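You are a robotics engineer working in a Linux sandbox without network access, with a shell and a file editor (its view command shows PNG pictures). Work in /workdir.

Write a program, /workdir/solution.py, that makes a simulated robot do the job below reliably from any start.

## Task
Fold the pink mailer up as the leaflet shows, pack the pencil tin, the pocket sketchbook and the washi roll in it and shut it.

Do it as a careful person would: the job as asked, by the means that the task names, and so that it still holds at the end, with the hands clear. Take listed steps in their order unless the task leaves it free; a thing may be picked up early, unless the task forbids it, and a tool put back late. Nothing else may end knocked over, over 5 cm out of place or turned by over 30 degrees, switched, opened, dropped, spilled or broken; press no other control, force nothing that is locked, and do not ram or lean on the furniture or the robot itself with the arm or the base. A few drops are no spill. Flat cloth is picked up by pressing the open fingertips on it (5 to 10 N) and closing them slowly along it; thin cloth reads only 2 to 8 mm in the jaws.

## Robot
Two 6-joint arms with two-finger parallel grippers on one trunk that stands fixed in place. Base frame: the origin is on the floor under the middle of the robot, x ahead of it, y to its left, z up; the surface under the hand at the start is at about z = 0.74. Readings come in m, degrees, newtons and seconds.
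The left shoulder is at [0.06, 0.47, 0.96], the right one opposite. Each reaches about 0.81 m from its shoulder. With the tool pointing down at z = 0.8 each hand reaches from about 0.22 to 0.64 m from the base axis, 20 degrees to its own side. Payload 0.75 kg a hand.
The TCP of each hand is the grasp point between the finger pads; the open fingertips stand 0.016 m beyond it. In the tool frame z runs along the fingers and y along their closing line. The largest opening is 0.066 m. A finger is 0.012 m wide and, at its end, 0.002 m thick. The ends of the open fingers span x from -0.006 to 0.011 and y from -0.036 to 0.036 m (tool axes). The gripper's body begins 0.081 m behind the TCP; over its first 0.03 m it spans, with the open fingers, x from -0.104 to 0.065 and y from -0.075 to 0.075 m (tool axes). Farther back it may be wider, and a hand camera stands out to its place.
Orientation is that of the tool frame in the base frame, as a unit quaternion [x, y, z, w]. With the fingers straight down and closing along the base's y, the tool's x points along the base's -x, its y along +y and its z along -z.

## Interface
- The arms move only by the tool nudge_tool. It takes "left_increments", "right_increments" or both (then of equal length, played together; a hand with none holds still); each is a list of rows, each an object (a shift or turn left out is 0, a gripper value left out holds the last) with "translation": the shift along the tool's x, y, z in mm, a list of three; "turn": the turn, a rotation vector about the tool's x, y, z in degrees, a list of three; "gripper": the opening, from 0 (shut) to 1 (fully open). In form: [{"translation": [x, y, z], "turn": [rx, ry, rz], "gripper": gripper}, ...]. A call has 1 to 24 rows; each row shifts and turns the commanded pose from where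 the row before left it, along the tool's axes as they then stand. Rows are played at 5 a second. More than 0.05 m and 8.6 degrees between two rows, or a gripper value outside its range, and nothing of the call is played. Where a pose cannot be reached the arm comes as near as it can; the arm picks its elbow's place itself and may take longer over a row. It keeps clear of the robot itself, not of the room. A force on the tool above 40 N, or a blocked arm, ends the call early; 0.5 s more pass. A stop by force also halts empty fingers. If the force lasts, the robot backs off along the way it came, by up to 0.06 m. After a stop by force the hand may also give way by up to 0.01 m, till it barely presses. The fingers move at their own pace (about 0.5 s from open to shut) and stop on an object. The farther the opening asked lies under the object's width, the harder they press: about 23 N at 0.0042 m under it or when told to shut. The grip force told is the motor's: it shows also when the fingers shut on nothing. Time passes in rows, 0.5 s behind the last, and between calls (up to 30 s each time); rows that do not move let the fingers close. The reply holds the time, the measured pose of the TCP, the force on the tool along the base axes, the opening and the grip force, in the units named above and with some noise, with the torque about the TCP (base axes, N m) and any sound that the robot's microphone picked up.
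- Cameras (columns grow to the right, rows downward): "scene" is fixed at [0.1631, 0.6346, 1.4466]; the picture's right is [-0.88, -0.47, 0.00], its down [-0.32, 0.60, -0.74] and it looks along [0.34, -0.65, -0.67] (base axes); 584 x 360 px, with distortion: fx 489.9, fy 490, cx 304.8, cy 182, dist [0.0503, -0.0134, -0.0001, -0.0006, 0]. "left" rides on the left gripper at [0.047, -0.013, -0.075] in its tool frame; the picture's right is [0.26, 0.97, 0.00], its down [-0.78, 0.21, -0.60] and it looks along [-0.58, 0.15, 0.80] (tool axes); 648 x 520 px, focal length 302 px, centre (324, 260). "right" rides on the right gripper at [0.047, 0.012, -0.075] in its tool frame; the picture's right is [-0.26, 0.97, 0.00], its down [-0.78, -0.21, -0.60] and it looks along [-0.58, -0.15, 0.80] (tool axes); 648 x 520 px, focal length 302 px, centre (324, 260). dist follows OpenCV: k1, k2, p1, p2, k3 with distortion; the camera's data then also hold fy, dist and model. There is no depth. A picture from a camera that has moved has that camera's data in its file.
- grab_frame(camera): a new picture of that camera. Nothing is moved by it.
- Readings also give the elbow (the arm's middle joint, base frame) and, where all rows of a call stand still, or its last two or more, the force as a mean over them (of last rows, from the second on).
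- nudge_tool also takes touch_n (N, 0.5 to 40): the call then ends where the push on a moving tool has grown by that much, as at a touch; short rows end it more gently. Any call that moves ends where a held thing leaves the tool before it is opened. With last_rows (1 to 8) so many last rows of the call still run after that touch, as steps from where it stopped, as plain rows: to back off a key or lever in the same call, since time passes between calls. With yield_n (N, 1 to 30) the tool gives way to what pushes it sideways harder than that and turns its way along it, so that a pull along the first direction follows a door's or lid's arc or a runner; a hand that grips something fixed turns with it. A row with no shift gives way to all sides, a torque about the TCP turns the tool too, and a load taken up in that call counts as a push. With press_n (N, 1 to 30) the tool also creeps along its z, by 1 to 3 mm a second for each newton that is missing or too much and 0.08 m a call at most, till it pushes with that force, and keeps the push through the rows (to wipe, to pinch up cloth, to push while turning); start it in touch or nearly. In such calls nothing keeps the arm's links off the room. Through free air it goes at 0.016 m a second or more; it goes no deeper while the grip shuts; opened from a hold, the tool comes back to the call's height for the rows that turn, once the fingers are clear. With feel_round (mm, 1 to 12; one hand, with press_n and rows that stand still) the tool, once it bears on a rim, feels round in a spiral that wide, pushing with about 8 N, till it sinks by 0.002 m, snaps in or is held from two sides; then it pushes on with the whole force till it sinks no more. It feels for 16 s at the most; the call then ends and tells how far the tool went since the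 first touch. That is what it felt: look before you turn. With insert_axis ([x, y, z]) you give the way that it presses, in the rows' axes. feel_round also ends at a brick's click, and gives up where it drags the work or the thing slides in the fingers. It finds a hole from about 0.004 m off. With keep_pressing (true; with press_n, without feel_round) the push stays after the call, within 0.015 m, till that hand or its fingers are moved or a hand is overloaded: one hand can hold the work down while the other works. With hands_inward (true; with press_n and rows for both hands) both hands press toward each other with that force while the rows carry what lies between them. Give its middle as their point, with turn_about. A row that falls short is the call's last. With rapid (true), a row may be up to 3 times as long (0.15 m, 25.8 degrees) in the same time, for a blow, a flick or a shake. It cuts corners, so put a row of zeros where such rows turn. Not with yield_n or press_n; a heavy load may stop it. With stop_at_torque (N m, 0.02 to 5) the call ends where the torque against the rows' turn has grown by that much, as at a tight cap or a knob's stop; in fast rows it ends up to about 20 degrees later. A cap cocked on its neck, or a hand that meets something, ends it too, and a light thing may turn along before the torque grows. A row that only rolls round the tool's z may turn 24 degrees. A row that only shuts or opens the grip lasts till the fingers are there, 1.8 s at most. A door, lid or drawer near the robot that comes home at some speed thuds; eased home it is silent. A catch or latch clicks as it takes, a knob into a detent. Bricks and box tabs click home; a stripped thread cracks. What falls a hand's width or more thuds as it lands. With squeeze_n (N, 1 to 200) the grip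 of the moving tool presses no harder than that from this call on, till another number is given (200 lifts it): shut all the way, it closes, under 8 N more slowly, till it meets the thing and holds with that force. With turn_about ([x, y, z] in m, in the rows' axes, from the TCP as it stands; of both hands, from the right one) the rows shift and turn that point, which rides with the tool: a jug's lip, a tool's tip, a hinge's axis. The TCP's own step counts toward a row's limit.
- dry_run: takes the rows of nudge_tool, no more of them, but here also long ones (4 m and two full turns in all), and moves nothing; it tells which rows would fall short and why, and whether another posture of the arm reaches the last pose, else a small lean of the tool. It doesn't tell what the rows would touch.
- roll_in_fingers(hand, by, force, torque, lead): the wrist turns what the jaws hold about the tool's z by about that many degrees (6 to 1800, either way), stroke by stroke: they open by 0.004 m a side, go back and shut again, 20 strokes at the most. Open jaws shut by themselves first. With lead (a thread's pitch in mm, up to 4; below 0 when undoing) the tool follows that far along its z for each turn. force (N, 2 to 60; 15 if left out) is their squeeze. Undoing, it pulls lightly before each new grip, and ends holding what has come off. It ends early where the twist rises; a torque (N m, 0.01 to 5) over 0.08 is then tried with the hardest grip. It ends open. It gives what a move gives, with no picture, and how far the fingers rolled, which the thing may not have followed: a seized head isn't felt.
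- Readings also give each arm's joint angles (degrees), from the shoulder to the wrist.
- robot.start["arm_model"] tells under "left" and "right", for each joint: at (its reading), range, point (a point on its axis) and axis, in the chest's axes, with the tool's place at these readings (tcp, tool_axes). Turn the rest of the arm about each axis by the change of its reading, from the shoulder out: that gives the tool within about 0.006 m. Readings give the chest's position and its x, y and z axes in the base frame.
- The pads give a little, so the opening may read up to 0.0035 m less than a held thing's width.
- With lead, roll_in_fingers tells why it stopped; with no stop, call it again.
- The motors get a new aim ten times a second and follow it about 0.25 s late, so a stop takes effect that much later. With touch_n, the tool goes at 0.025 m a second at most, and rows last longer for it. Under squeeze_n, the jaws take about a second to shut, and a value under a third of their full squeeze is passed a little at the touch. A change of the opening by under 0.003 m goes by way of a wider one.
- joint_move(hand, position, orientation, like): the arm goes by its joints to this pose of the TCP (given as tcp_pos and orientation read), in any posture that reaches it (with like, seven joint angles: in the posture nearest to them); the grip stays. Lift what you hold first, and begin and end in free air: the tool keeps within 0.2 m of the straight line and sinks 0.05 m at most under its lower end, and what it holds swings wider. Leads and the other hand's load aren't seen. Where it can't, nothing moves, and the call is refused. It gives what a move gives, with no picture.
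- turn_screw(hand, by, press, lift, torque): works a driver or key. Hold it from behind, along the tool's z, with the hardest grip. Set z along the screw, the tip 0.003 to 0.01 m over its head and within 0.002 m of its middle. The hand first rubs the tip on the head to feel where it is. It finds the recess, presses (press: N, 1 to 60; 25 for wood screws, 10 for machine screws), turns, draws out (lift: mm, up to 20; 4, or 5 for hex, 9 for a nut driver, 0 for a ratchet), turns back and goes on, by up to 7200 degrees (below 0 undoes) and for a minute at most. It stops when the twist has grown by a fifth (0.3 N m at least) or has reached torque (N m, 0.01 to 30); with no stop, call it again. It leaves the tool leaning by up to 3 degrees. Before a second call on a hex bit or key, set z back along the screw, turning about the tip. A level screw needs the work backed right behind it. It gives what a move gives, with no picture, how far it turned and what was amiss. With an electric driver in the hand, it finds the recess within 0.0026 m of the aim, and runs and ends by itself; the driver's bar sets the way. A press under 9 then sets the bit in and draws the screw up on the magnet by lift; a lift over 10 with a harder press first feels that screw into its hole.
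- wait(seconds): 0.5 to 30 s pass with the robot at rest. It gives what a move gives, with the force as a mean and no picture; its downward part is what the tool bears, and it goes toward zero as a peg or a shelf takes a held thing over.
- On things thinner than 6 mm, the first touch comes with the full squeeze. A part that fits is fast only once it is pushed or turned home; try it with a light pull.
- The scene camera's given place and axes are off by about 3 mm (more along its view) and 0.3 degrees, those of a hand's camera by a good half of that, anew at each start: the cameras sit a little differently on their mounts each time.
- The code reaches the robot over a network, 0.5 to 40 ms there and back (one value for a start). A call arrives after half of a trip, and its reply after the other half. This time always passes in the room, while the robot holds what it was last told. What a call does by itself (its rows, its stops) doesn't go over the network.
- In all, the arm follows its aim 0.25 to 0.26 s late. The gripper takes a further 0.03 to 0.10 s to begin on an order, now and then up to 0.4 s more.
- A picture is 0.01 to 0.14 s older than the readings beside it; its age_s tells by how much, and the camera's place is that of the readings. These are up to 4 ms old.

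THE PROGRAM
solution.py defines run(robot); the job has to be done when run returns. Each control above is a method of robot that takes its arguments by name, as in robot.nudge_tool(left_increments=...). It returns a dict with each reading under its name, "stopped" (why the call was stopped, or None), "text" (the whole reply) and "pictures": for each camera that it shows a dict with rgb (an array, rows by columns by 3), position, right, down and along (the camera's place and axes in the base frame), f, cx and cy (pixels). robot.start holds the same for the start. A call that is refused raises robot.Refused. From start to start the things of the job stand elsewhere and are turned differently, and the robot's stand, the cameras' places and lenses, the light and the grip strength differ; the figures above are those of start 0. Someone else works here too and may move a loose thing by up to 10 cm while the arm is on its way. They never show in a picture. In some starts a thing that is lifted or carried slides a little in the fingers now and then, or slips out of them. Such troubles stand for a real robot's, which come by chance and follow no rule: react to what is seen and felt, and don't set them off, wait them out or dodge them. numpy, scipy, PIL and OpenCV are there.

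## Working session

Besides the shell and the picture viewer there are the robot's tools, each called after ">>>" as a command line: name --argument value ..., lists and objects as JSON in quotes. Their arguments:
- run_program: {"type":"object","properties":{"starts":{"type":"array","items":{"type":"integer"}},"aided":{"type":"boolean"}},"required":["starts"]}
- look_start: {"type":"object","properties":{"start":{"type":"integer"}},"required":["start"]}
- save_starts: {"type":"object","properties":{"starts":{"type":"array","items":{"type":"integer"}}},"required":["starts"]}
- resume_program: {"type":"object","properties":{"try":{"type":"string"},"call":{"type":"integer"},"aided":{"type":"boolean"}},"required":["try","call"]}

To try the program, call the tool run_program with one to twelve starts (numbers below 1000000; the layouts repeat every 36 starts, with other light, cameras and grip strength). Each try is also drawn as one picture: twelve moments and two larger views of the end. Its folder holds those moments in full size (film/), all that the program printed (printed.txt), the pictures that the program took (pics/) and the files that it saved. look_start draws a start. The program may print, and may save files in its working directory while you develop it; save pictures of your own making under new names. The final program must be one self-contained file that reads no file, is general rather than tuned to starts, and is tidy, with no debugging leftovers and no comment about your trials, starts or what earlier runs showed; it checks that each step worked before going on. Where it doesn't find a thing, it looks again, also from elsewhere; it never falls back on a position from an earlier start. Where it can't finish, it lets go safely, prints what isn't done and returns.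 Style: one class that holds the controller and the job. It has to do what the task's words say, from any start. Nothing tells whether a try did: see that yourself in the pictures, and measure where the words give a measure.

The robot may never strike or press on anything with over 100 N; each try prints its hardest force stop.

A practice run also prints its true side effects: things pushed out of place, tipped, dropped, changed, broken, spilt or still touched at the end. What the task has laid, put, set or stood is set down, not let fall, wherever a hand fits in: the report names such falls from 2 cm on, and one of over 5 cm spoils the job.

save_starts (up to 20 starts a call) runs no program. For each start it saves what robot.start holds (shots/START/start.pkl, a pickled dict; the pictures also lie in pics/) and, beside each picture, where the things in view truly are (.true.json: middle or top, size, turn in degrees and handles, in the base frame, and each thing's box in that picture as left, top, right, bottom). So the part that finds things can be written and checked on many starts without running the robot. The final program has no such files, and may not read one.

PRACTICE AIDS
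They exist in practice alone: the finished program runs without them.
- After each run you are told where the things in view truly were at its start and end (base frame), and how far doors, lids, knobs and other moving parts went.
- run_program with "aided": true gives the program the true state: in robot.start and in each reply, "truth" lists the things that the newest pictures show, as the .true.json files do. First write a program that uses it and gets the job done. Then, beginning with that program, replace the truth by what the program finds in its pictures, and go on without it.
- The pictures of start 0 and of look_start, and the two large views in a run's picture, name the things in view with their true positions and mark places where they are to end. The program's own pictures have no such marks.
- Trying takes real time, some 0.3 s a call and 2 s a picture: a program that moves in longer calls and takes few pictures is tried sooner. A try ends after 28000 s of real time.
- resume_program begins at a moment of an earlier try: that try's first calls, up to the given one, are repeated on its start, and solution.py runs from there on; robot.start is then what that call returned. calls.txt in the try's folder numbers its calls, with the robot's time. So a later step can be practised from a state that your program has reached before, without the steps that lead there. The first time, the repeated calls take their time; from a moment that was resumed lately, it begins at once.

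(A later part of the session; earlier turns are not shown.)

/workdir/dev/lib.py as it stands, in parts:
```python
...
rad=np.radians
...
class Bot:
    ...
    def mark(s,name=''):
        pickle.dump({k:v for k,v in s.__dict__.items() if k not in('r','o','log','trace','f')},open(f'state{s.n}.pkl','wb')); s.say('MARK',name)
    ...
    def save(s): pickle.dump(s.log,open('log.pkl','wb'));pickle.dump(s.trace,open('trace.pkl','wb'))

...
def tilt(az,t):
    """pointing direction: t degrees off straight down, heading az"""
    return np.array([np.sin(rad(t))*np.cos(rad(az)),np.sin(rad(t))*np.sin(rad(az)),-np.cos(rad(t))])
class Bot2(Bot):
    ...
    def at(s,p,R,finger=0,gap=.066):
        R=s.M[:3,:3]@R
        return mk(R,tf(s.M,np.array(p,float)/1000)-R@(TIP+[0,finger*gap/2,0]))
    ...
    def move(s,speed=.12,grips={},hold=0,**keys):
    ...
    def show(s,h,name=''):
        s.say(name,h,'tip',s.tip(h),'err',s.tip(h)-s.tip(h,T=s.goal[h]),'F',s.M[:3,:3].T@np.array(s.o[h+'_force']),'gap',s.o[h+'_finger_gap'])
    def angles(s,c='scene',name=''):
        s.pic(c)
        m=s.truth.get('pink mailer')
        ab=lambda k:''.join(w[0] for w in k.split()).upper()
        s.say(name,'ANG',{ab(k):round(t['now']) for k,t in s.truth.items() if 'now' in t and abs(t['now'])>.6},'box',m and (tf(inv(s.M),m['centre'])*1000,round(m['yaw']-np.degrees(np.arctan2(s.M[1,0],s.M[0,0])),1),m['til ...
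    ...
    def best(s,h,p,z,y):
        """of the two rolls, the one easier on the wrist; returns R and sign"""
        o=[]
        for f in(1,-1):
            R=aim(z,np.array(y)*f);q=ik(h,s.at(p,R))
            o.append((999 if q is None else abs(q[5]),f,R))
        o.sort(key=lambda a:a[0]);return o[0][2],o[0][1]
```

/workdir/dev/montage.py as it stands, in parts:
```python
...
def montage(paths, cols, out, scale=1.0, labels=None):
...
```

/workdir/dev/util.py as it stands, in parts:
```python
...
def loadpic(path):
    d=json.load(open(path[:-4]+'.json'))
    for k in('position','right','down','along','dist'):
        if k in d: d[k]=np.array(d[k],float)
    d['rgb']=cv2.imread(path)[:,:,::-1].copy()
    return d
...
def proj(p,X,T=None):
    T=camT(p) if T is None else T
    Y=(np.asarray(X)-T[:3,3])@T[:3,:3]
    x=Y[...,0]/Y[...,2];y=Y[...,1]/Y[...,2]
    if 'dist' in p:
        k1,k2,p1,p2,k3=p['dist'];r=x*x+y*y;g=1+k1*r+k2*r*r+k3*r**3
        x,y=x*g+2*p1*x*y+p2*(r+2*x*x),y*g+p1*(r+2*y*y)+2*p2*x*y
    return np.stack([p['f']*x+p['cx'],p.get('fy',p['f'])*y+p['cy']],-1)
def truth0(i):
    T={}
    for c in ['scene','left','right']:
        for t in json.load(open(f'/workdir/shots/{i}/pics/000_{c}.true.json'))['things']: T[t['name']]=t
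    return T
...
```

```bash
cd /workdir; cat dev/lib.py; echo ------; cat solution.py; echo -----; cat dev/sheet.py
```

```text
import sys, time, pickle, os, json, numpy as np
sys.path.insert(0,'/workdir/dev')
from scipy.spatial.transform import Rotation as Rot
from kin import *
from util import camT, proj, pose2, tf
import model as MD
np.set_printoptions(precision=2,suppress=True,linewidth=200)
def rv(R): return Rot.from_matrix(R).as_rotvec()
def ex(v): return Rot.from_rotvec(v).as_matrix()
inv=np.linalg.inv
rad=np.radians
def unit(v): v=np.array(v,float); return v/np.linalg.norm(v)
DOWN=np.diag([-1.,1,-1])
HANDS=('left','right')
def grav(h,q):
    ax,pts,Rs,T=chain(h,q)
    ms=[(1,.79,pts[1]+Rs[1]@[.0207,0,.2265]),(2,.32,pts[2]+Rs[2]@[.106,0,0]),(3,.41,pts[2]+Rs[3]@[.251,.0068,0]),(4,.115,pts[3]+Rs[4]@[.047,0,.01]),(5,.7,pts[3]+Rs[5]@[.10,0,.01])]
    t=np.zeros(6)
    for k,m,p in ms: t[:k+1]+=(np.cross(p-pts[:k+1],[0,0,-9.81*m])*ax[:k+1]).sum(1)
    return t
def between(A,B,t): return mk(A[:3,:3]@ex(rv(A[:3,:3].T@B[:3,:3])*t),A[:3,3]+(B[:3,3]-A[:3,3])*t)
class Bot:
    def __init__(s,robot,resume=None):
        s.r=robot; s.o=robot.start; s.log=[]; s.trace=[]; s.f=open('out.txt','w',buffering=1)
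        s.cmd={h:s.read(h) for h in HANDS}
        s.n=0; s.dq={h:np.zeros(6) for h in HANDS}; s.mount={h:np.eye(4) for h in HANDS}; s.views=[]
        s.grip={h:1. for h in HANDS}
        if resume:
            s.__dict__.update(pickle.load(open(f'/workdir/runs/{resume[0]}/state{resume[1]}.pkl','rb')))
    def say(s,*a): print(s.n,*a,file=s.f)
    def mark(s,name=''):
        pickle.dump({k:v for k,v in s.__dict__.items() if k not in('r','o','log','trace','f')},open(f'state{s.n}.pkl','wb')); s.say('MARK',name)
    def read(s,h): return mk(Rot.from_quat(s.o[h+'_orientation']).as_matrix(),s.o[h+'_tcp_pos'])
    def q(s,h): return six(s.o[h+'_joint angles'])
    def pose(s,h):
        q=s.q(h); return fk(h,q+s.dq[h])@inv(fk(h,q))@s.read(h)
    def send(s,paths,grips={},**kw):
        n=max(len(p) for p in paths.values())
        for i in range(0,n,24):
            a={}
            for h,P in paths.items():
                rows=[]
                for k in range(i,min(n,i+24)):
                    T=P[min(k,len(P)-1)];D=inv(s.cmd[h])@T;s.cmd[h]=T
                    r={'translation':(D[:3,3]*1000).tolist(),'turn':np.degrees(rv(D[:3,:3])).tolist()}
                    if grips.get(h) is not None: r['gripper']=s.grip[h]=float(grips[h])
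                    rows.append(r)
                a[h+'_increments']=rows
            s.o=s.r.nudge_tool(**a,**kw); s.n+=1
            s.trace.append({'n':s.n,'o':{k:v for k,v in s.o.items() if k not in('pictures','truth')},'cmd':dict(s.cmd),'paths':{h:P[i:i+24] for h,P in paths.items()}})
            if s.o['stopped']: s.say('STOP',s.o['stopped']); raise RuntimeError('stopped '+s.o['stopped'])
    def jpath(s,h,T):
        q0=ik(h,s.cmd[h]);q1=ik(h,T)
        n=1
        while True:
            P=[s.cmd[h]]+[fk(h,q0+(q1-q0)*(i+1)/n) for i in range(n)]
            if all(np.linalg.norm(a[:3,3]-b[:3,3])<.045 and np.linalg.norm(rv(a[:3,:3].T@b[:3,:3]))<rad(8.3) for a,b in zip(P,P[1:])): return P[1:]
            n+=1
    def pic(s,c):
        o=s.r.grab_frame(camera=c); s.n+=1
        s.truth={t['name'].replace('pink mailer ',''):t for t in o.get('truth',[])}
        rec={'n':s.n,'cam':c,'pic':o['pictures'][c],'o':{k:v for k,v in s.o.items() if k not in('pictures','text','truth')},'truth':s.truth,'cmd':dict(s.cmd),'pose':{h:s.pose(h) for h in HANDS}}
        s.log.append(rec)
        return o['pictures'][c]
    def campose(s,h,p,q=None,dq=None,mount=None):
        q=s.q(h) if q is None else q
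        return fk(h,q+(s.dq[h] if dq is None else dq))@inv(fk(h,q))@camT(p)@(s.mount[h] if mount is None else mount)
    def view(s,h):
        p=s.pic(h);T,i=MD.fit_flat(p,s.campose(h,p),s.M)
        if i['n']>50 and i['n']>.8*i['ok']:
            C=inv(i['H'])*.25+np.diag(np.r_[[.0002]*3,[.0005]*3]**2)
            s.views.append(dict(h=h,q=s.q(h),p={k:v for k,v in p.items() if k!='rgb'},T=T,M=s.M.copy(),W=np.linalg.cholesky(inv(C)).T))
        s.say('view',h,i['n'],i['ok'],i['rms'])
        s.solve()
    def solve(s):
        sig=np.r_[np.tile(np.r_[1.2,.3,.3,2,2,2,[1.2,1.2,2],[.17]*3],2),2,2,1.]
        def un(x): return {h:(x[k*12:k*12+6],mk(ex(rad(x[k*12+9:k*12+12])),x[k*12+6:k*12+9]/1000)) for k,h in enumerate(HANDS)},s.M0@pose2(x[24]/1000,x[25]/1000,x[26],0)
        def f(x):
            A,M=un(x);out=[x/sig]
            for v in s.views:
                T=v['M']@inv(M)@s.campose(v['h'],v['p'],v['q'],*A[v['h']])
                out.append(v['W']@np.r_[v['T'][:3,3]-T[:3,3],rv(v['T'][:3,:3]@T[:3,:3].T)])
            return np.concatenate(out)
        x=np.zeros(27)
        for k in range(3):
            r=f(x);J=np.array([(f(x+1e-4*e)-r)/1e-4 for e in np.eye(27)]).T;x=x-np.linalg.lstsq(J,r,rcond=None)[0]
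        A,s.M=un(x);s.x=x;s.chi=(f(x)**2).sum()
        for h in HANDS: s.dq[h],s.mount[h]=A[h]
    def calibrate(s):
        tr={t['name']:t for t in s.r.start['truth']}
        m=tr['pink mailer']; s.M0=s.M=pose2(*m['centre'][:2],m['yaw'])
        for h in HANDS[::-1]:
            other='left' if h=='right' else 'right'
            sg=1 if other=='left' else -1
            s.send({other:s.jpath(other,mk(DOWN,[0.33,0.36*sg,1.0]))})
            Tc=inv(mk(Rot.from_quat(s.r.start[h+'_orientation']).as_matrix(),s.r.start[h+'_tcp_pos']))@camT(s.r.start['pictures'][h])
            for yaw,pit,rol,dist,tg in((0,25,0,.3,(0,.05)),(70,20,20,.24,(0,0)),(20,0,-25,.2,(0,.1)),(-60,35,0,.22,(0,.1)),(-30,20,35,.17,(0,0))):
                R=rz(rad(yaw*sg))@ry(rad(pit))@rx(rad(rol*sg))@DOWN
                d=unit((R@Tc[:3,:3])@[0,-0.25,1])
                T=mk(R,tf(s.M,[*tg,0])-d*dist-R@Tc[:3,3]);q=ik(h,T)
                if q is None or (q<LIM[:,0]+5).any() or (q>LIM[:,1]-5).any() or q[4]<15: s.say('skip',q);continue
                P=s.jpath(h,T);s.send({h:P+P[-1:]});s.view(h)
        s.say('calib',s.x[:12],s.x[12:24],s.x[24:],s.chi)
    def save(s): pickle.dump(s.log,open('log.pkl','wb'));pickle.dump(s.trace,open('trace.pkl','wb'))

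import warnings; warnings.simplefilter('ignore')
BAND=np.array([.22,.82,.47,.2,.28,.25]); KP=np.array([1.15,4.6,4.0,.9,1.1,.2])
TIP=np.array([.004,0,.016])
def jac(h,q,p=None):
    ax,pts,Rs,T=chain(h,q); return np.r_[np.cross(ax,(T[:3,3] if p is None else p)-pts).T,ax.T]
def aim(z,y):
    z=unit(z);y=unit(np.array(y,float)-z*np.dot(y,z));return np.stack([np.cross(y,z),y,z],1)
def tilt(az,t):
    """pointing direction: t degrees off straight down, heading az"""
    return np.array([np.sin(rad(t))*np.cos(rad(az)),np.sin(rad(t))*np.sin(rad(az)),-np.cos(rad(t))])
class Bot2(Bot):
    def __init__(s,robot,resume=None):
        s.dirn={h:np.zeros(6) for h in HANDS}; s.bias={h:np.array([0,.17,-.07,0,0,0]) for h in HANDS}; s.goal={}; s.force={h:np.zeros(3) for h in HANDS}
        super().__init__(robot,resume)
        for h in HANDS: s.goal.setdefault(h,s.pose(h))
    def at(s,p,R,finger=0,gap=.066):
        R=s.M[:3,:3]@R
        return mk(R,tf(s.M,np.array(p,float)/1000)-R@(TIP+[0,finger*gap/2,0]))
    def tip(s,h,finger=0,T=None):
        T=s.pose(h) if T is None else T
        return tf(inv(s.M)@T,TIP+[0,finger*s.o[h+'_finger_gap']/2,0])*1000
    def dense(s,h,keys,speed):
        """keys: [(T,F)] -> rows"""
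        out=[];A=s.goal[h];FA=s.force[h];qa=ik(h,A)
        for B,FB in keys:
            qb=ik(h,B)
            if qb is None or (qb<LIM[:,0]+2).any() or (qb>LIM[:,1]-2).any(): raise RuntimeError(f'unreachable {h} {qb} {B[:3,3]}')
            n=int(max(1,np.ceil(max(np.linalg.norm(B[:3,3]-A[:3,3])/(speed*.2),np.linalg.norm(rv(A[:3,:3].T@B[:3,:3]))/rad(6),np.abs(qb-qa).max()/9)-1e-6)))
            out+=[(between(A,B,(i+1)/n),FA+(FB-FA)*(i+1)/n) for i in range(n)];A,FA,qa=B,FB,qb
        return out
    def command(s,h,T,F):
        q=ik(h,T)
        if q is None: raise RuntimeError(f'unreachable {h} {T[:3,3]}')
        s.dirn[h]=np.clip(s.dirn[h]+(q-ik(h,s.goal[h]))/.12,-1,1)
        s.goal[h]=T;s.force[h]=F
        return fk(h,q-s.dq[h]-s.bias[h]+BAND*s.dirn[h]+jac(h,q,tf(T,TIP))[:3].T@F/KP)
    def move(s,speed=.12,grips={},hold=0,**keys):
        paths={}
        for h,K in keys.items():
            K=K if isinstance(K,list) else [K]
            K=[(k[0],s.M[:3,:3]@np.array(k[1],float)) if isinstance(k,tuple) else (k,np.zeros(3)) for k in K]
            P=[];last=s.cmd[h]
            for T,F in s.dense(h,K,speed):
                C=s.command(h,T,F)
                n=int(np.ceil(max(np.linalg.norm(C[:3,3]-last[:3,3])/.048,np.linalg.norm(rv(last[:3,:3].T@C[:3,:3]))/rad(8.4),1e-6)))
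                P+=[between(last,C,(i+1)/n) for i in range(n)];last=C
            paths[h]=P+P[-1:]*hold
        s.send(paths,grips)
    def travel(s,h,T,grip=None,hold=1):
        q0=ik(h,s.goal[h]);q1=ik(h,T)
        if q1 is None: raise RuntimeError(f'unreachable {h} {T[:3,3]}')
        n=1
        while True:
            P=[fk(h,q0+(q1-q0)*i/n) for i in range(n+1)]
            if np.abs(q1-q0).max()/n<8.9 and all(np.linalg.norm(a[:3,3]-b[:3,3])<.034 and np.linalg.norm(rv(a[:3,:3].T@b[:3,:3]))<rad(5.9) for a,b in zip(P,P[1:])): break
            n+=1
        s.move(.175,{h:grip},hold,**{h:P[1:]})
    def err(s,h): return ik(h,s.pose(h))-ik(h,s.goal[h])
    def settle(s,h,tol=.8,n=4):
        for k in range(n):
            d=s.tip(h)-s.tip(h,T=s.goal[h])
            if np.linalg.norm(d)<tol: break
            e=s.err(h);big=np.abs(e)>np.array([.06,.06,.08,.15,.15,.3])
            same=s.dirn[h]*-np.sign(e)>.9
            s.bias[h]+=np.where(big&same,e*.9,0)
            s.dirn[h]=np.where(big,-np.sign(e),s.dirn[h])
            s.send({h:[s.command(h,s.goal[h],s.force[h])]})
        s.say('settle',h,k,s.tip(h)-s.tip(h,T=s.goal[h]),'bias',s.bias[h])
    def show(s,h,name=''):
        s.say(name,h,'tip',s.tip(h),'err',s.tip(h)-s.tip(h,T=s.goal[h]),'F',s.M[:3,:3].T@np.array(s.o[h+'_force']),'gap',s.o[h+'_finger_gap'])
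    def angles(s,c='scene',name=''):
        s.pic(c)
        m=s.truth.get('pink mailer')
        ab=lambda k:''.join(w[0] for w in k.split()).upper()
        s.say(name,'ANG',{ab(k):round(t['now']) for k,t in s.truth.items() if 'now' in t and abs(t['now'])>.6},'box',m and (tf(inv(s.M),m['centre'])*1000,round(m['yaw']-np.degrees(np.arctan2(s.M[1,0],s.M[0,0])),1),m['tilt']))
    def calibrate(s):
        tr={t['name']:t for t in s.r.start['truth']}
        m=tr['pink mailer']; s.M0=s.M=pose2(*m['centre'][:2],m['yaw'])
        for h in HANDS[::-1]:
            other='left' if h=='right' else 'right'
            sg=1 if other=='left' else -1
            s.travel(other,mk(DOWN,[0.33,0.36*sg,1.0]))
            Tc=inv(mk(Rot.from_quat(s.r.start[h+'_orientation']).as_matrix(),s.r.start[h+'_tcp_pos']))@camT(s.r.start['pictures'][h])
            az=np.degrees(np.arctan2(*(s.M[:2,3]-SH[h][:2])[::-1]))
            for yaw,daz,tl,dist in((0,0,20,.28),(80,40,30,.22),(0,-60,35,.2),(-80,0,15,.26)):
                R=aim(tilt(az+daz*sg,tl),rz(rad(az+yaw*sg))@[0,1,0])
                d=unit((R@Tc[:3,:3])@[0,-0.3,1])
                T=mk(R,tf(s.M,[0,.04,0])-d*dist-R@Tc[:3,3]);q=ik(h,T)
                if q is None or (q<LIM[:,0]+5).any() or (q>LIM[:,1]-5).any() or q[4]<15 or q[2]<35 or T[0,3]>.5 or T[0,3]<.2: s.say('skip',q);continue
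                s.travel(h,T,hold=2);s.view(h);s.goal[h]=fk(h,ik(h,s.cmd[h])+s.dq[h]+s.bias[h]-BAND*s.dirn[h])
        s.say('calib',s.x[:12],s.x[12:24],s.x[24:],s.chi)
    def locate(s,h):
        p=s.pic(h);C=s.campose(h,p);T,i=MD.fit_flat(p,C,s.M)
        ok=i['inl'];P=np.c_[i['P'],i['z']][ok]/1000
        # planar pose from back-projected fitted points
        uv=MD.pr(p,T,tf(s.M,P));d=np.c_[(uv-[p['cx'],p['cy']])/p['f'],np.ones(len(uv))]@C[:3,:3].T
        W=C[:3,3]+d*((.743-C[2,3])/d[:,2])[:,None];w=(1/np.linalg.norm(W-C[:3,3],axis=1)**4)[:,None];w/=w.sum()
        a=P[:,:2]-(w*P[:,:2]).sum(0);c=W[:,:2]-(w*W[:,:2]).sum(0)
        yaw=np.arctan2((w[:,0]*(a[:,0]*c[:,1]-a[:,1]*c[:,0])).sum(),(w*a*c).sum());t=(w*W[:,:2]).sum(0)-rz(yaw)[:2,:2]@(w*P[:,:2]).sum(0)
        M=pose2(*t,np.degrees(yaw));D=inv(s.M)@M;s.say('locate',i['n'],i['ok'],D[:2,3]*1000,np.degrees(np.arctan2(D[1,0],D[0,0])).round(2));s.M=M
    def best(s,h,p,z,y):
        """of the two rolls, the one easier on the wrist; returns R and sign"""
        o=[]
        for f in(1,-1):
            R=aim(z,np.array(y)*f);q=ik(h,s.at(p,R))
            o.append((999 if q is None else abs(q[5]),f,R))
        o.sort(key=lambda a:a[0]);return o[0][2],o[0][1]
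------
import sys; sys.path.insert(0,'/workdir/dev')
from lib import *
def run(robot):
    b=Bot2(robot,('007_start25',41))
    try:
        def sh(n): b.say(n,'tip',b.tip('right',f),'F',b.M[:3,:3].T@b.o['right_force'],'L',b.tip('left'))
        f=1
        T=b.goal['right'].copy();T[2,3]+=.05;b.move(right=T,hold=1);b.locate('right')
        for tl,N in((8,4),(15,4),(30,4),(8,8)):
            RR,f=b.best('right',[132,-78,40],tilt(180,tl),[1,0,0])
            b.move(right=b.at([129,-78,30],RR,f))
            b.move(right=b.at([129,-78,6],RR,f));b.settle('right')
            b.move(.02,right=b.at([129,-78,0],RR,f));sh(('touch',tl,N))
            z0=b.tip('right',f)[2]
            K=[(b.at([127.1,-78,z0],RR,f),[-N,0,0])]
            b.move(.02,right=K);sh('push')
            K=[]
            for a in range(3,31,3):
                c,s=np.cos(rad(a)),np.sin(rad(a));K.append((b.at([80+47*c,-78,z0+47*s],RR,f),[-N*c,0,-N*s]))
            b.move(.04,right=K);sh('30');b.angles('right')
            if b.truth['right front ear']['now']>15: break
            b.move(right=b.at([129,-78,50],RR,f),hold=1);b.locate('right')
        b.mark('30')
    finally: b.save()
-----
import sys,glob,cv2,re
sys.path.insert(0,'/workdir/dev')
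from montage import montage
# sheet.py RUN cols scale [from [to]] [cam]
run=sorted(glob.glob(f'/workdir/runs/{sys.argv[1]}*'))[-1]
cols=int(sys.argv[2]);sc=float(sys.argv[3]);lo=int(sys.argv[4]) if len(sys.argv)>4 else 1;hi=int(sys.argv[5]) if len(sys.argv)>5 else 99999
cam=sys.argv[6] if len(sys.argv)>6 else ''
fs=sorted(glob.glob(run+'/pics/*.png'),key=lambda f:int(f.split('/')[-1].split('_')[0]))
fs=[f for f in fs if lo<=int(f.split('/')[-1].split('_')[0])<=hi and cam in f.split('/')[-1]]
montage(fs,cols,'/workdir/view/a.png',sc)
print(len(fs))
```

```bash
cd /workdir; ls runs/008_start25 runs/008_start25/pics runs/008_start25/film; cat runs/008_start25/out.txt; cat dev/montage.py; cat runs/008_start25/pics/*right.true.json 2>/dev/null | head -c 3000; ls shots/25 shots/25/pics; head -c 5000 shots/25/pics/000_scene.true.json
```

```text
runs/008_start25:
calls.txt
film
film.png
log.pkl
out.txt
pics
printed.txt
solution.py
state64.pkl
trace.pkl

runs/008_start25/film:
00_47s.png
01_54s.png
02_54s.png
03_59s.png
04_59s.png
05_64s.png
06_64s.png
07_72s.png
08_72s.png
09_77s.png
10_77s.png
11_81s.png

runs/008_start25/pics:
055_right.json
055_right.png
067_right.json
067_right.png
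069_right.json
069_right.png
079_right.json
079_right.png
43 locate 115 115 [ 2.46 -7.03] 1.26
49 settle right 3 [1.17 0.84 0.58] bias [ 0.11 -0.27  0.23  0.36  0.14 -0.28]
50 ('touch', 8, 4) tip [130.49 -77.49   1.25] F [ 2.53 -2.17 16.5 ] L [-34.58 -33.65   3.58]
51 push tip [126.77 -76.96   1.55] F [ 7.22 -3.32  1.6 ] L [-34.69 -33.74   3.58]
52 30 tip [117.59 -77.77  25.63] F [ 0.23  0.17 -4.  ] L [-34.69 -33.73   3.68]
53  ANG {'RFE': 7} box (array([1.9 , 0.35, 1.  ]), np.float64(-0.8), 0)
55 locate 112 115 [ 0.97 -0.34] 0.14
60 settle right 3 [-0.2   0.02  0.57] bias [-0.1  -0.18  0.11  0.56 -0.2  -0.28]
61 ('touch', 15, 4) tip [129.98 -79.25   1.53] F [ 3.69 -1.02 15.5 ] L [-35.73 -33.21   3.58]
62 push tip [124.48 -78.71   3.25] F [ 5.39 -2.57  0.2 ] L [-35.74 -33.3    3.58]
63 30 tip [117.96 -79.73  24.43] F [ 1.49 -0.21 -4.  ] L [-35.74 -33.29   3.68]
64  ANG {'RFE': 33} box (array([0.94, 0.69, 1.  ]), np.float64(-1.0), 0)
64 MARK 30
import sys, cv2, numpy as np
def montage(paths, cols, out, scale=1.0, labels=None):
    ims=[]
    for i,p in enumerate(paths):
        im=cv2.imread(p) if isinstance(p,str) else p.copy()
        if scale!=1: im=cv2.resize(im,None,fx=scale,fy=scale,interpolation=cv2.INTER_AREA if scale<1 else cv2.INTER_CUBIC)
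        lab=labels[i] if labels else (p.split('/')[-1] if isinstance(p,str) else '')
        cv2.putText(im,str(lab),(4,14),0,0.5,(0,0,0),3);cv2.putText(im,str(lab),(4,14),0,0.5,(0,255,255),1)
        ims.append(im)
    h=max(i.shape[0] for i in ims); w=max(i.shape[1] for i in ims)
    rows=(len(ims)+cols-1)//cols
    M=np.zeros((rows*h,cols*w,3),np.uint8)
    for k,im in enumerate(ims):
        r,c=divmod(k,cols); M[r*h:r*h+im.shape[0],c*w:c*w+im.shape[1]]=im
    cv2.imwrite(out,M)
if __name__=='__main__':
    montage(sys.argv[4:],int(sys.argv[2]),sys.argv[1],float(sys.argv[3]))
shots/25:
pics
start.pkl

shots/25/pics:
000_left.json
000_left.png
000_left.true.json
000_right.json
000_right.png
000_right.true.json
000_scene.json
000_scene.png
000_scene.true.json
{"time_s": 0.0, "things": [{"name": "pink mailer", "centre": [0.337, -0.049, 0.741], "size": [0.166, 0.103, 0.003], "yaw": -84.0, "tilt": 0, "foot_top_z": [0.74, 0.743], "box": [281, 199, 375, 263]}, {"name": "pencil tin", "centre": [0.524, 0.239, 0.754], "size": [0.072, 0.034, 0.016], "yaw": -85.0, "tilt": 0, "foot_top_z": [0.746, 0.762], "box": [127, 226, 171, 258]}, {"name": "pink mailer inside", "top": [0.341, -0.049, 0.743], "size": [0.122, 0.076], "yaw": -84.0}, {"name": "pocket sketchbook", "centre": [0.37, 0.239, 0.754], "size": [0.038, 0.05, 0.017], "yaw": -6.0, "tilt": 0, "foot_top_z": [0.746, 0.763], "box": [173, 271, 211, 304]}, {"name": "washi roll", "centre": [0.448, 0.239, 0.754], "size": [0.044, 0.044, 0.016], "yaw": -90.0, "tilt": 0, "foot_top_z": [0.746, 0.762], "box": [156, 251, 183, 274]}, {"name": "pink mailer back wall", "centre": [0.419, -0.041, 0.741], "moves": "turns", "axis": [0.1, -1.0, 0.0], "pivot": [0.388, -0.044, 0.741], "now": -0.0, "shut_open": [90.0, 0.0], "box": [260, 189, 335, 237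]}, {"name": "pink mailer front wall", "centre": [0.254, -0.058, 0.741], "moves": "turns", "axis": [-0.1, 1.0, 0.0], "pivot": [0.285, -0.055, 0.741], "now": 0.0, "shut_open": [90.0, 0.0], "box": [322, 221, 395, 272]}, {"name": "pink mailer left outer wall", "centre": [0.325, 0.065, 0.741], "moves": "turns", "axis": [1.0, 0.1, 0.0], "pivot": [0.328, 0.033, 0.741], "now": -0.0, "shut_open": [90.0, 0.0], "box": [256, 238, 321, 282]}, {"name": "pink mailer right outer wall", "centre": [0.348, -0.164, 0.741], "moves": "turns", "axis": [-1.0, -0.1, 0.0], "pivot": [0.345, -0.132, 0.741], "now": -0.0, "shut_open": [90.0, 0.0], "box": [336, 187, 394, 221]}, {"name": "pink mailer left back ear", "centre": [0.408, 0.061, 0.741], "handles": [[0.402, 0.077, 0.741]], "moves": "turns", "axis": [1.0, 0.1, 0.0], "pivot": [0.412, 0.038, 0.741], "now": 0.0, "shut_open": [90.0, 0.0], "box": [248, 223, 281, 248]}, {"name": "pink mailer right back ear", "centre": [0.428, -0.143, 0.741], "handles": [[0.426, -0.161, 0.741]], "moves": "turns", "axis": [-1.0, -0.1, 0.0], "pivot": [0.428, -0.121, 0.741], "now": 0.0, "shut_open": [90.0, 0.0], "box": [314, 183, 346, 200]}, {"name": "pink mailer left front ear", "centre": [0.245, 0.044, 0.741], "handles": [[0.247, 0.062, 0.741]], "moves": "turns", "axis": [1.0, 0.1, 0.0], "pivot": [0.245, 0.022, 0.741], "now": -0.0, "shut_open": [90.0, 0.0], "box": [307, 262, 337, 285]}, {"name": "pink mailer right front ear", "centre": [0.266, -0.16, 0.741], "handles": [[0.271, -0.176, 0.741]], "moves": "turns", "axis": [-1.0, -0.1, 0.0], "pivot": [0.261, -0.137, 0.741], "now": -0.0, "shut_open": [90.0, 0.0], "box": [376, 212, 406, 233]}, {"name": "order board", "centre": [0.448, 0.239, 0.745], "size": [0.14, 0.24, 0.01], "yaw": -90.0, "tilt": 0, "foot_top_z": [0.74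, 0.75], "box": [103, 217, 241, 330]}, {"name": "pink mailer left wall top", "centre": [0.322, 0.1, 0.741], "moves": "turns", "axis": [1.0, 0.1, 0.0], "pivot": [0.322, 0.096, 0.741], "now": -0.0, "shut_open": [90.0, 0.0], "box": [256, 254, 296, 283]}, {"name": "pink mailer lid", "centre": [0.5, -0.033, 0.741], "moves": "turns", "axis": [0.1, -1.0, 0.0], "pivot": [0.451, -0.038, 0.741], "now": -0.0, "shut_open": [90.0, 0.0], "box": [231, 174, 310, 221]}]}
```

View /workdir/start0/pics/000_scene.png

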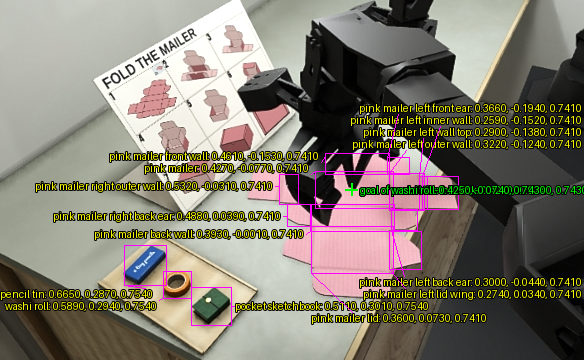

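```bash
cd /workdir; cat > solution.py <<'EOF'
import sys; sys.path.insert(0,'/workdir/dev')
from lib import *
def run(robot):
    b=Bot2(robot,('008_start25',64))
    try:
        RR,f=b.best('right',[132,-78,40],tilt(180,15),[1,0,0])
        def P(a,r=38): return b.at([80+r*np.cos(rad(a)),-78,1.5+r*np.sin(rad(a))],RR,f)
        b.move(.03,right=P(31,42),hold=1);b.angles('right')
        cur=31
        for top in (45,60,90,120,140):
            b.move(.05,right=[P(a) for a in np.linspace(cur,top,8)],hold=1);b.show('right',top);b.angles('right')
            cur=max(8,top-60)
            b.move(.05,right=[P(a) for a in np.linspace(top,cur,8)],hold=1);b.angles('right','released')
            b.o=b.r.wait(seconds=5);b.n+=1;b.angles('right','later')
        b.mark('x')
    finally: b.save()
EOF
```

```text
(no output)
```

>>> resume_program --try "008_start25" --call 64 --aided true

```text
start 25: the program ran to its end; ended at 134 s after 32 calls; force stops 0; side effects: parcel is still touched; parcel right front ear is still touched; picture: runs/009_start25/film.png
truly, at the start (base frame, m): pink mailer middle [0.337, -0.049, 0.741], turned -84.0 degrees; pencil tin middle [0.524, 0.239, 0.754], turned -85.0 degrees; pink mailer inside top [0.341, -0.049, 0.743], turned -84.0 degrees; pocket sketchbook middle [0.37, 0.239, 0.754], turned -6.0 degrees; washi roll middle [0.448, 0.239, 0.754], turned -90.0 degrees; pink mailer back wall middle [0.419, -0.041, 0.741], turned to -0.0 degrees (shut 90.0, open 0.0); pink mailer front wall middle [0.254, -0.058, 0.741], turned to 0.0 degrees (shut 90.0, open 0.0); pink mailer left outer wall middle [0.325, 0.065, 0.741], turned to -0.0 degrees (shut 90.0, open 0.0); pink mailer right outer wall middle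 [0.348, -0.164, 0.741], turned to -0.0 degrees (shut 90.0, open 0.0); pink mailer left back ear middle [0.408, 0.061, 0.741], turned to 0.0 degrees (shut 90.0, open 0.0); pink mailer right back ear middle [0.428, -0.143, 0.741], turned to 0.0 degrees (shut 90.0, open 0.0); pink mailer left front ear middle [0.245, 0.044, 0.741], turned to -0.0 degrees (shut 90.0, open 0.0); pink mailer right front ear middle [0.266, -0.16, 0.741], turned to -0.0 degrees (shut 90.0, open 0.0); order board middle [0.448, 0.239, 0.745], turned -90.0 degrees; pink mailer left wall top middle [0.322, 0.1, 0.741], turned to -0.0 degrees (shut 90.0, open 0.0); pink mailer lid middle [0.5, -0.033, 0.741], turned to -0.0 degrees (shut 90.0, open 0.0)
truly, at the end (base frame, m): pink mailer middle [0.331, -0.053, 0.741], turned -83.0 degrees; pink mailer inside top [0.335, -0.053, 0.743], turned -83.0 degrees; pocket sketchbook middle [0.37, 0.239, 0.754], turned -6.0 degrees; washi roll middle [0.448, 0.239, 0.754], turned -90.0 degrees; pink mailer right front ear middle [0.26, -0.147, 0.764], turned to 77.4 degrees (shut 90.0, open 0.0); pink mailer front wall middle [0.249, -0.063, 0.741], turned to 0.0 degrees (shut 90.0, open 0.0); pink mailer left outer wall middle [0.317, 0.061, 0.742], turned to 0.1 degrees (shut 90.0, open 0.0); pink mailer left front ear middle [0.238, 0.039, 0.742], turned to 0.0 degrees (shut 90.0, open 0.0); pink mailer left wall top middle [0.313, 0.096, 0.742], turned to -0.0 degrees (shut 90.0, open 0.0); pink mailer right outer wall middle [0.345, -0.167, 0.742], turned to 0.0 degrees (shut 90.0, open 0.0); pink mailer back wall middle [0.414, -0.043, 0.742], turned to -0.0 degrees (shut 90.0, open 0.0); pink mailer left back ear middle [0.4, 0.059, 0.742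], turned to 0.0 degrees (shut 90.0, open 0.0); pink mailer right wall top middle [0.349, -0.202, 0.742], turned to -0.0 degrees (shut 90.0, open 0.0); pink mailer left inner wall middle [0.309, 0.129, 0.742], turned to -0.0 degrees (shut 90.0, open 0.0); pink mailer right inner wall middle [0.353, -0.236, 0.742], turned to -0.0 degrees (shut 90.0, open 0.0); pink mailer right back ear middle [0.424, -0.145, 0.742], turned to -0.0 degrees (shut 90.0, open 0.0)
truly, parts that move: pink mailer back wall turns from 90 (shut) to 0 (open) degrees: -0 at the start, -0 to -0 on the way, -0 at the end; pink mailer front wall turns from 90 (shut) to 0 (open) degrees: 0 at the start, 0 to 0.5 on the way, 0 at the end; pink mailer left outer wall turns from 90 (shut) to 0 (open) degrees: -0 at the start, -0 to 0.1 on the way, 0.1 at the end; pink mailer right outer wall turns from 90 (shut) to 0 (open) degrees: -0 at the start, -0 to -0 on the way, 0 at the end; pink mailer left back ear turns from 90 (shut) to 0 (open) degrees: 0 at the start, 0 to 0 on the way, 0 at the end; pink mailer right back ear turns from 90 (shut) to 0 (open) degrees: 0 at the start, 0 to 0 on the way, -0 at the end; pink mailer left front ear turns from 90 (shut) to 0 (open) degrees: -0 at the start, -0 to -0 on the way, 0 at the end; pink mailer right front ear turns from 90 (shut) to 0 (open) degrees: -0 at the start, -0 to 142.6 on the way, 77.4 at the end
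```

```bash
cd /workdir; cat $(ls -d runs/* | tail -1)/out.txt
```

```text
66  ANG {'RFE': 29} box (array([0.94, 0.69, 1.  ]), np.float64(-1.0), 0)
67 45 right tip [ 77.18 -76.7   36.79] err [ 2.19  1.3  -0.12] F [ 0.82  0.09 -3.7 ] gap 0.066
68  ANG {'RFE': 48} box (array([0.94, 0.69, 1.  ]), np.float64(-1.0), 0)
70 released ANG {'RFE': 22} box (array([0.94, 0.69, 1.  ]), np.float64(-1.0), 0)
72 later ANG {'RFE': 22} box (array([0.94, 0.69, 1.  ]), np.float64(-1.0), 0)
73 60 right tip [ 68.47 -78.3   43.24] err [ 1.35 -0.3   0.29] F [ 1.75 -0.45 -3.9 ] gap 0.066
74  ANG {'RFE': 62} box (array([0.94, 0.69, 1.  ]), np.float64(-1.0), 0)
76 released ANG {'RFE': 29} box (array([0.94, 0.69, 1.  ]), np.float64(-1.0), 0)
78 later ANG {'RFE': 29} box (array([0.94, 0.69, 1.  ]), np.float64(-1.0), 0)
79 90 right tip [ 51.96 -77.85  44.46] err [ 3.83  0.15 -3.58] F [ 5.46 -4.3   1.7 ] gap 0.066
80  ANG {'RFE': 84} box (array([0.94, 0.69, 1.  ]), np.float64(-1.0), 0)
82 released ANG {'RFE': 41} box (array([0.94, 0.69, 1.  ]), np.float64(-1.0), 0)
84 later ANG {'RFE': 41} box (array([0.94, 0.69, 1.  ]), np.float64(-1.0), 0)
85 120 right tip [ 32.04 -77.4   40.79] err [ 2.91  0.6  -2.16] F [ 3.26 -1.97  1.6 ] gap 0.066
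86  ANG {'RFE': 119} box (array([0.94, 0.69, 1.  ]), np.float64(-1.0), 0)
88 released ANG {'RFE': 63} box (array([0.94, 0.69, 1.  ]), np.float64(-1.0), 0)
90 later ANG {'RFE': 62} box (array([0.94, 0.69, 1.  ]), np.float64(-1.0), 0)
91 140 right tip [ 21.41 -77.27  32.15] err [ 2.39  0.73 -2.31] F [ 3.65 -2.03  2.3 ] gap 0.066
92  ANG {'RFE': 143} box (array([0.94, 0.69, 1.  ]), np.float64(-1.0), 0)
94 released ANG {'RFE': 78} box (array([0.94, 0.69, 1.  ]), np.float64(-1.0), 0)
96 later ANG {'RFE': 77} box (array([0.94, 0.69, 1.  ]), np.float64(-1.0), 0)
96 MARK x
```

```bash
cd /workdir; cat > solution.py <<'EOF'
import sys; sys.path.insert(0,'/workdir/dev')
from lib import *
def run(robot):
    b=Bot2(robot,('009_start25',96))
    try:
        RR,f=b.best('right',[132,-78,40],tilt(180,15),[1,0,0])
        def P(a,r=36): return b.at([80+r*np.cos(rad(a)),-78,1.5+r*np.sin(rad(a))],RR,f)
        cur=80
        def go(a,hold=1):
            nonlocal cur
            b.move(.06,right=[P(x) for x in np.linspace(cur,a,10)],hold=hold);cur=a
        go(45);b.angles('right','free')
        for top,w in ((140,0),(140,15),(155,0),(168,0),(172,10)):
            go(top);b.show('right',top);b.angles('right')
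            if w: b.o=b.r.wait(seconds=w);b.n+=1
            go(45);b.angles('right','released')
        b.o=b.r.wait(seconds=30);b.n+=1;b.angles('right','later')
        b.o=b.r.wait(seconds=30);b.n+=1;b.angles('right','later')
        b.mark('x')
    finally: b.save()
EOF
```

```text
(no output)
```

>>> resume_program --try "009_start25" --call 96 --aided true

```text
start 25: the program ran to its end; ended at 253 s after 28 calls; force stops 0; side effects: parcel is still touched; picture: runs/010_start25/film.png
truly, at the start (base frame, m): pink mailer middle [0.337, -0.049, 0.741], turned -84.0 degrees; pencil tin middle [0.524, 0.239, 0.754], turned -85.0 degrees; pink mailer inside top [0.341, -0.049, 0.743], turned -84.0 degrees; pocket sketchbook middle [0.37, 0.239, 0.754], turned -6.0 degrees; washi roll middle [0.448, 0.239, 0.754], turned -90.0 degrees; pink mailer back wall middle [0.419, -0.041, 0.741], turned to -0.0 degrees (shut 90.0, open 0.0); pink mailer front wall middle [0.254, -0.058, 0.741], turned to 0.0 degrees (shut 90.0, open 0.0); pink mailer left outer wall middle [0.325, 0.065, 0.741], turned to -0.0 degrees (shut 90.0, open 0.0); pink mailer right outer wall middle [0.348, -0.164, 0.741], turned to -0.0 degrees (shut 90.0, open 0.0); pink mailer left back ear middle [0.408, 0.061, 0.741], turned to 0.0 degrees (shut 90.0, open 0.0); pink mailer right back ear middle [0.428, -0.143, 0.741], turned to 0.0 degrees (shut 90.0, open 0.0); pink mailer left front ear middle [0.245, 0.044, 0.741], turned to -0.0 degrees (shut 90.0, open 0.0); pink mailer right front ear middle [0.266, -0.16, 0.741], turned to -0.0 degrees (shut 90.0, open 0.0); order board middle [0.448, 0.239, 0.745], turned -90.0 degrees; pink mailer left wall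 top middle [0.322, 0.1, 0.741], turned to -0.0 degrees (shut 90.0, open 0.0); pink mailer lid middle [0.5, -0.033, 0.741], turned to -0.0 degrees (shut 90.0, open 0.0)
truly, at the end (base frame, m): pink mailer middle [0.331, -0.053, 0.741], turned -83.0 degrees; pocket sketchbook middle [0.37, 0.239, 0.754], turned -6.0 degrees; washi roll middle [0.448, 0.239, 0.754], turned -90.0 degrees; pink mailer right front ear middle [0.259, -0.137, 0.764], turned to 103.5 degrees (shut 90.0, open 0.0); pink mailer front wall middle [0.249, -0.063, 0.742], turned to 0.1 degrees (shut 90.0, open 0.0); pink mailer left outer wall middle [0.318, 0.061, 0.742], turned to 0.1 degrees (shut 90.0, open 0.0); pink mailer left front ear middle [0.238, 0.039, 0.742], turned to 0.1 degrees (shut 90.0, open 0.0); pink mailer right outer wall middle [0.345, -0.167, 0.742], turned to 0.0 degrees (shut 90.0, open 0.0); pink mailer left wall top middle [0.313, 0.096, 0.742], turned to -0.0 degrees (shut 90.0, open 0.0); pink mailer right wall top middle [0.349, -0.201, 0.742], turned to -0.0 degrees (shut 90.0, open 0.0); pink mailer back wall middle [0.414, -0.043, 0.742], turned to -0.0 degrees (shut 90.0, open 0.0); pink mailer left back ear middle [0.4, 0.059, 0.742], turned to 0.0 degrees (shut 90.0, open 0.0); pink mailer right inner wall middle [0.353, -0.235, 0.742], turned to -0.0 degrees (shut 90.0, open 0.0); pink mailer left inner wall middle [0.309, 0.13, 0.742], turned to -0.0 degrees (shut 90.0, open 0.0); pink mailer right back ear middle [0.425, -0.145, 0.742], turned to -0.0 degrees (shut 90.0, open 0.0); pink mailer lid middle [0.495, -0.033, 0.742], turned to -0.0 degrees (shut 90.0, open 0.0)
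truly, parts that move: pink mailer back wall turns from 90 (shut) to 0 (open) degrees: -0 at the start, -0 to -0 on the way, -0 at the end; pink mailer front wall turns from 90 (shut) to 0 (open) degrees: 0 at the start, 0 to 0.5 on the way, 0.1 at the end; pink mailer left outer wall turns from 90 (shut) to 0 (open) degrees: -0 at the start, -0 to 0.1 on the way, 0.1 at the end; pink mailer right outer wall turns from 90 (shut) to 0 (open) degrees: -0 at the start, -0 to -0 on the way, 0 at the end; pink mailer left back ear turns from 90 (shut) to 0 (open) degrees: 0 at the start, 0 to 0 on the way, 0 at the end; pink mailer right back ear turns from 90 (shut) to 0 (open) degrees: 0 at the start, 0 to 0 on the way, -0 at the end; pink mailer left front ear turns from 90 (shut) to 0 (open) degrees: -0 at the start, -0 to 0.1 on the way, 0.1 at the end; pink mailer right front ear turns from 90 (shut) to 0 (open) degrees: -0 at the start, -0 to 172 on the way, 103.5 at the end
```

```bash
cd /workdir; cat $(ls -d runs/* | tail -1)/out.txt
```

```text
98 free ANG {'RFE': 73} box (array([0.94, 0.69, 1.  ]), np.float64(-1.0), 0)
99 140 right tip [ 22.79 -77.83  30.65] err [ 2.25  0.17 -2.53] F [ 3.51 -2.31  3.  ] gap 0.066
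100  ANG {'RFE': 143} box (array([0.94, 0.69, 1.  ]), np.float64(-1.0), 0)
102 released ANG {'RFE': 77} box (array([0.94, 0.69, 1.  ]), np.float64(-1.0), 0)
103 140 right tip [ 21.88 -78.75  30.36] err [ 1.33 -0.75 -2.82] F [ 3.09 -3.16  1.4 ] gap 0.066
104  ANG {'RFE': 144} box (array([0.94, 0.69, 1.  ]), np.float64(-1.0), 0)
107 released ANG {'RFE': 87} box (array([0.94, 0.69, 1.  ]), np.float64(-1.0), 0)
108 155 right tip [ 16.05 -77.28  23.34] err [ 0.55  0.72 -1.92] F [ 3.5 -1.7  3. ] gap 0.066
109  ANG {'RFE': 160} box (array([0.94, 0.69, 1.  ]), np.float64(-1.0), 0)
111 released ANG {'RFE': 91} box (array([0.94, 0.69, 1.  ]), np.float64(-1.0), 0)
112 168 right tip [ 14.76 -77.21  17.  ] err [ 1.85  0.79 -0.53] F [ 9.69 -5.8  12.5 ] gap 0.066
113  ANG {'RFE': 172} box (array([0.94, 0.69, 1.  ]), np.float64(-1.0), 0)
115 released ANG {'RFE': 96} box (array([0.94, 0.69, 1.  ]), np.float64(-1.0), 0)
116 172 right tip [ 15.74 -76.73  16.5 ] err [3.27 1.27 1.45] F [12.45 -7.   15.6 ] gap 0.066
117  ANG {'RFE': 172} box (array([0.94, 0.69, 1.  ]), np.float64(-1.0), 0)
120 released ANG {'RFE': 104} box (array([0.94, 0.69, 1.  ]), np.float64(-1.0), 0)
122 later ANG {'RFE': 104} box (array([0.94, 0.69, 1.  ]), np.float64(-1.0), 0)
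124 later ANG {'RFE': 104} box (array([0.94, 0.69, 1.  ]), np.float64(-1.0), 0)
124 MARK x
```

```bash
cd /workdir; cat > dev/t9.py <<'EOF'
import sys; sys.path.insert(0,'/workdir/dev')
from util import *
from montage import montage
import model as MD
ims=[]
S=2.0 # mm per px
xs=np.arange(.85,.05,-S/1000);ys=np.arange(.50,-.62,-S/1000)
X=np.stack(np.meshgrid(xs,ys,indexing='ij')+(np.full((len(xs),len(ys)),.74),),-1)
def px(p): return (int((.5-p[1])*1000/S),int((.85-p[0])*1000/S))
for i in range(36):
    T=truth0(i);m=T.get('pink mailer');t=T.get('order board')
    print(i,m and (m['centre'][:2],m['yaw']),t and (t['centre'][:2],t['yaw']),[k for k in T if 'mailer' not in k and k not in('order board','pencil tin','washi roll','pocket sketchbook')])
    out=np.zeros(X.shape,np.uint8);best=np.zeros(X.shape[:2])
    for c in('scene','left','right'):
        p=loadpic(f'shots/{i}/pics/000_{c}.png');uv=proj(p,X).astype(np.float32)
        z=(X-p['position'])@p['along']
        im=cv2.remap(p['rgb'],uv[...,0],uv[...,1],cv2.INTER_LINEAR);im[z<.05]=0
        v=np.minimum(im.max(2),90)*(1 if c=='scene' else 1.05);k=v>best;out[k]=im[k];best[k]=v[k]
    out=out[:,:,::-1].copy()
    cv2.drawMarker(out,px((.33,0)),(255,0,0),0,14,2)
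    ims.append(out)
for k in range(3): montage(ims[k*12:k*12+12],4,f'view/lay{k}.png',.7,[str(j) for j in range(k*12,k*12+12)])
EOF
python3 dev/t9.py
```

```text
0 ([0.427, -0.077], 24.0) None []
1 ([0.33, -0.15], 0.0) None []
2 ([0.369, -0.168], -103.0) ([0.443, 0.17], -91.0) []
3 ([0.305, -0.163], -70.0) ([0.406, 0.174], -90.0) []
4 ([0.36, -0.175], -110.0) ([0.442, 0.132], -87.0) []
5 ([0.38, -0.073], -27.0) ([0.45, 0.292], 85.0) []
6 ([0.388, -0.164], -89.0) None []
7 ([0.356, -0.08], -108.0) None []
8 ([0.281, -0.206], -77.0) ([0.395, 0.121], -99.0) []
9 ([0.312, -0.127], -60.0) ([0.372, 0.181], -91.0) []
10 ([0.341, -0.171], -69.0) ([0.52, 0.14], 0.0) []
11 ([0.365, -0.278], -105.0) ([0.452, 0.075], -95.0) []
12 ([0.282, -0.12], -103.0) ([0.419, 0.208], -96.0) []
13 ([0.396, -0.133], -8.0) ([0.431, 0.242], 88.0) []
14 ([0.25, 0.024], -96.0) None []
15 ([0.382, -0.197], -13.0) ([0.559, 0.127], -98.0) []
16 ([0.319, -0.087], -69.0) ([0.403, 0.213], -94.0) []
17 ([0.393, -0.242], -23.0) None []
18 ([0.346, -0.083], -115.0) None []
19 ([0.334, -0.223], -118.0) ([0.465, 0.114], -94.0) []
20 ([0.368, -0.08], -75.0) None []
21 ([0.365, -0.23], -89.0) ([0.429, 0.131], -86.0) []
22 ([0.297, -0.231], -93.0) ([0.382, 0.115], -90.0) []
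23 ([0.336, -0.058], -105.0) ([0.46, 0.282], -85.0) []
24 ([0.364, -0.157], -98.0) ([0.45, 0.179], 91.0) []
25 ([0.337, -0.049], -84.0) ([0.448, 0.239], -90.0) []
26 ([0.43, -0.2], 0.0) ([0.494, 0.142], 85.0) []
27 ([0.386, -0.171], -79.0) None []
28 ([0.377, 0.011], -45.0) ([0.273, 0.315], 41.0) []
29 ([0.366, -0.065], -102.0) ([0.445, 0.279], -95.0) []
30 ([0.401, -0.107], -120.0) ([0.47, 0.227], -95.0) []
31 ([0.286, -0.097], -115.0) None []
32 ([0.318, -0.171], -95.0) ([0.383, 0.12], -96.0) []
33 ([0.419, -0.182], -94.0) None []
34 ([0.287, -0.213], -117.0) None []
35 ([0.303, -0.09], -113.0) None []
```

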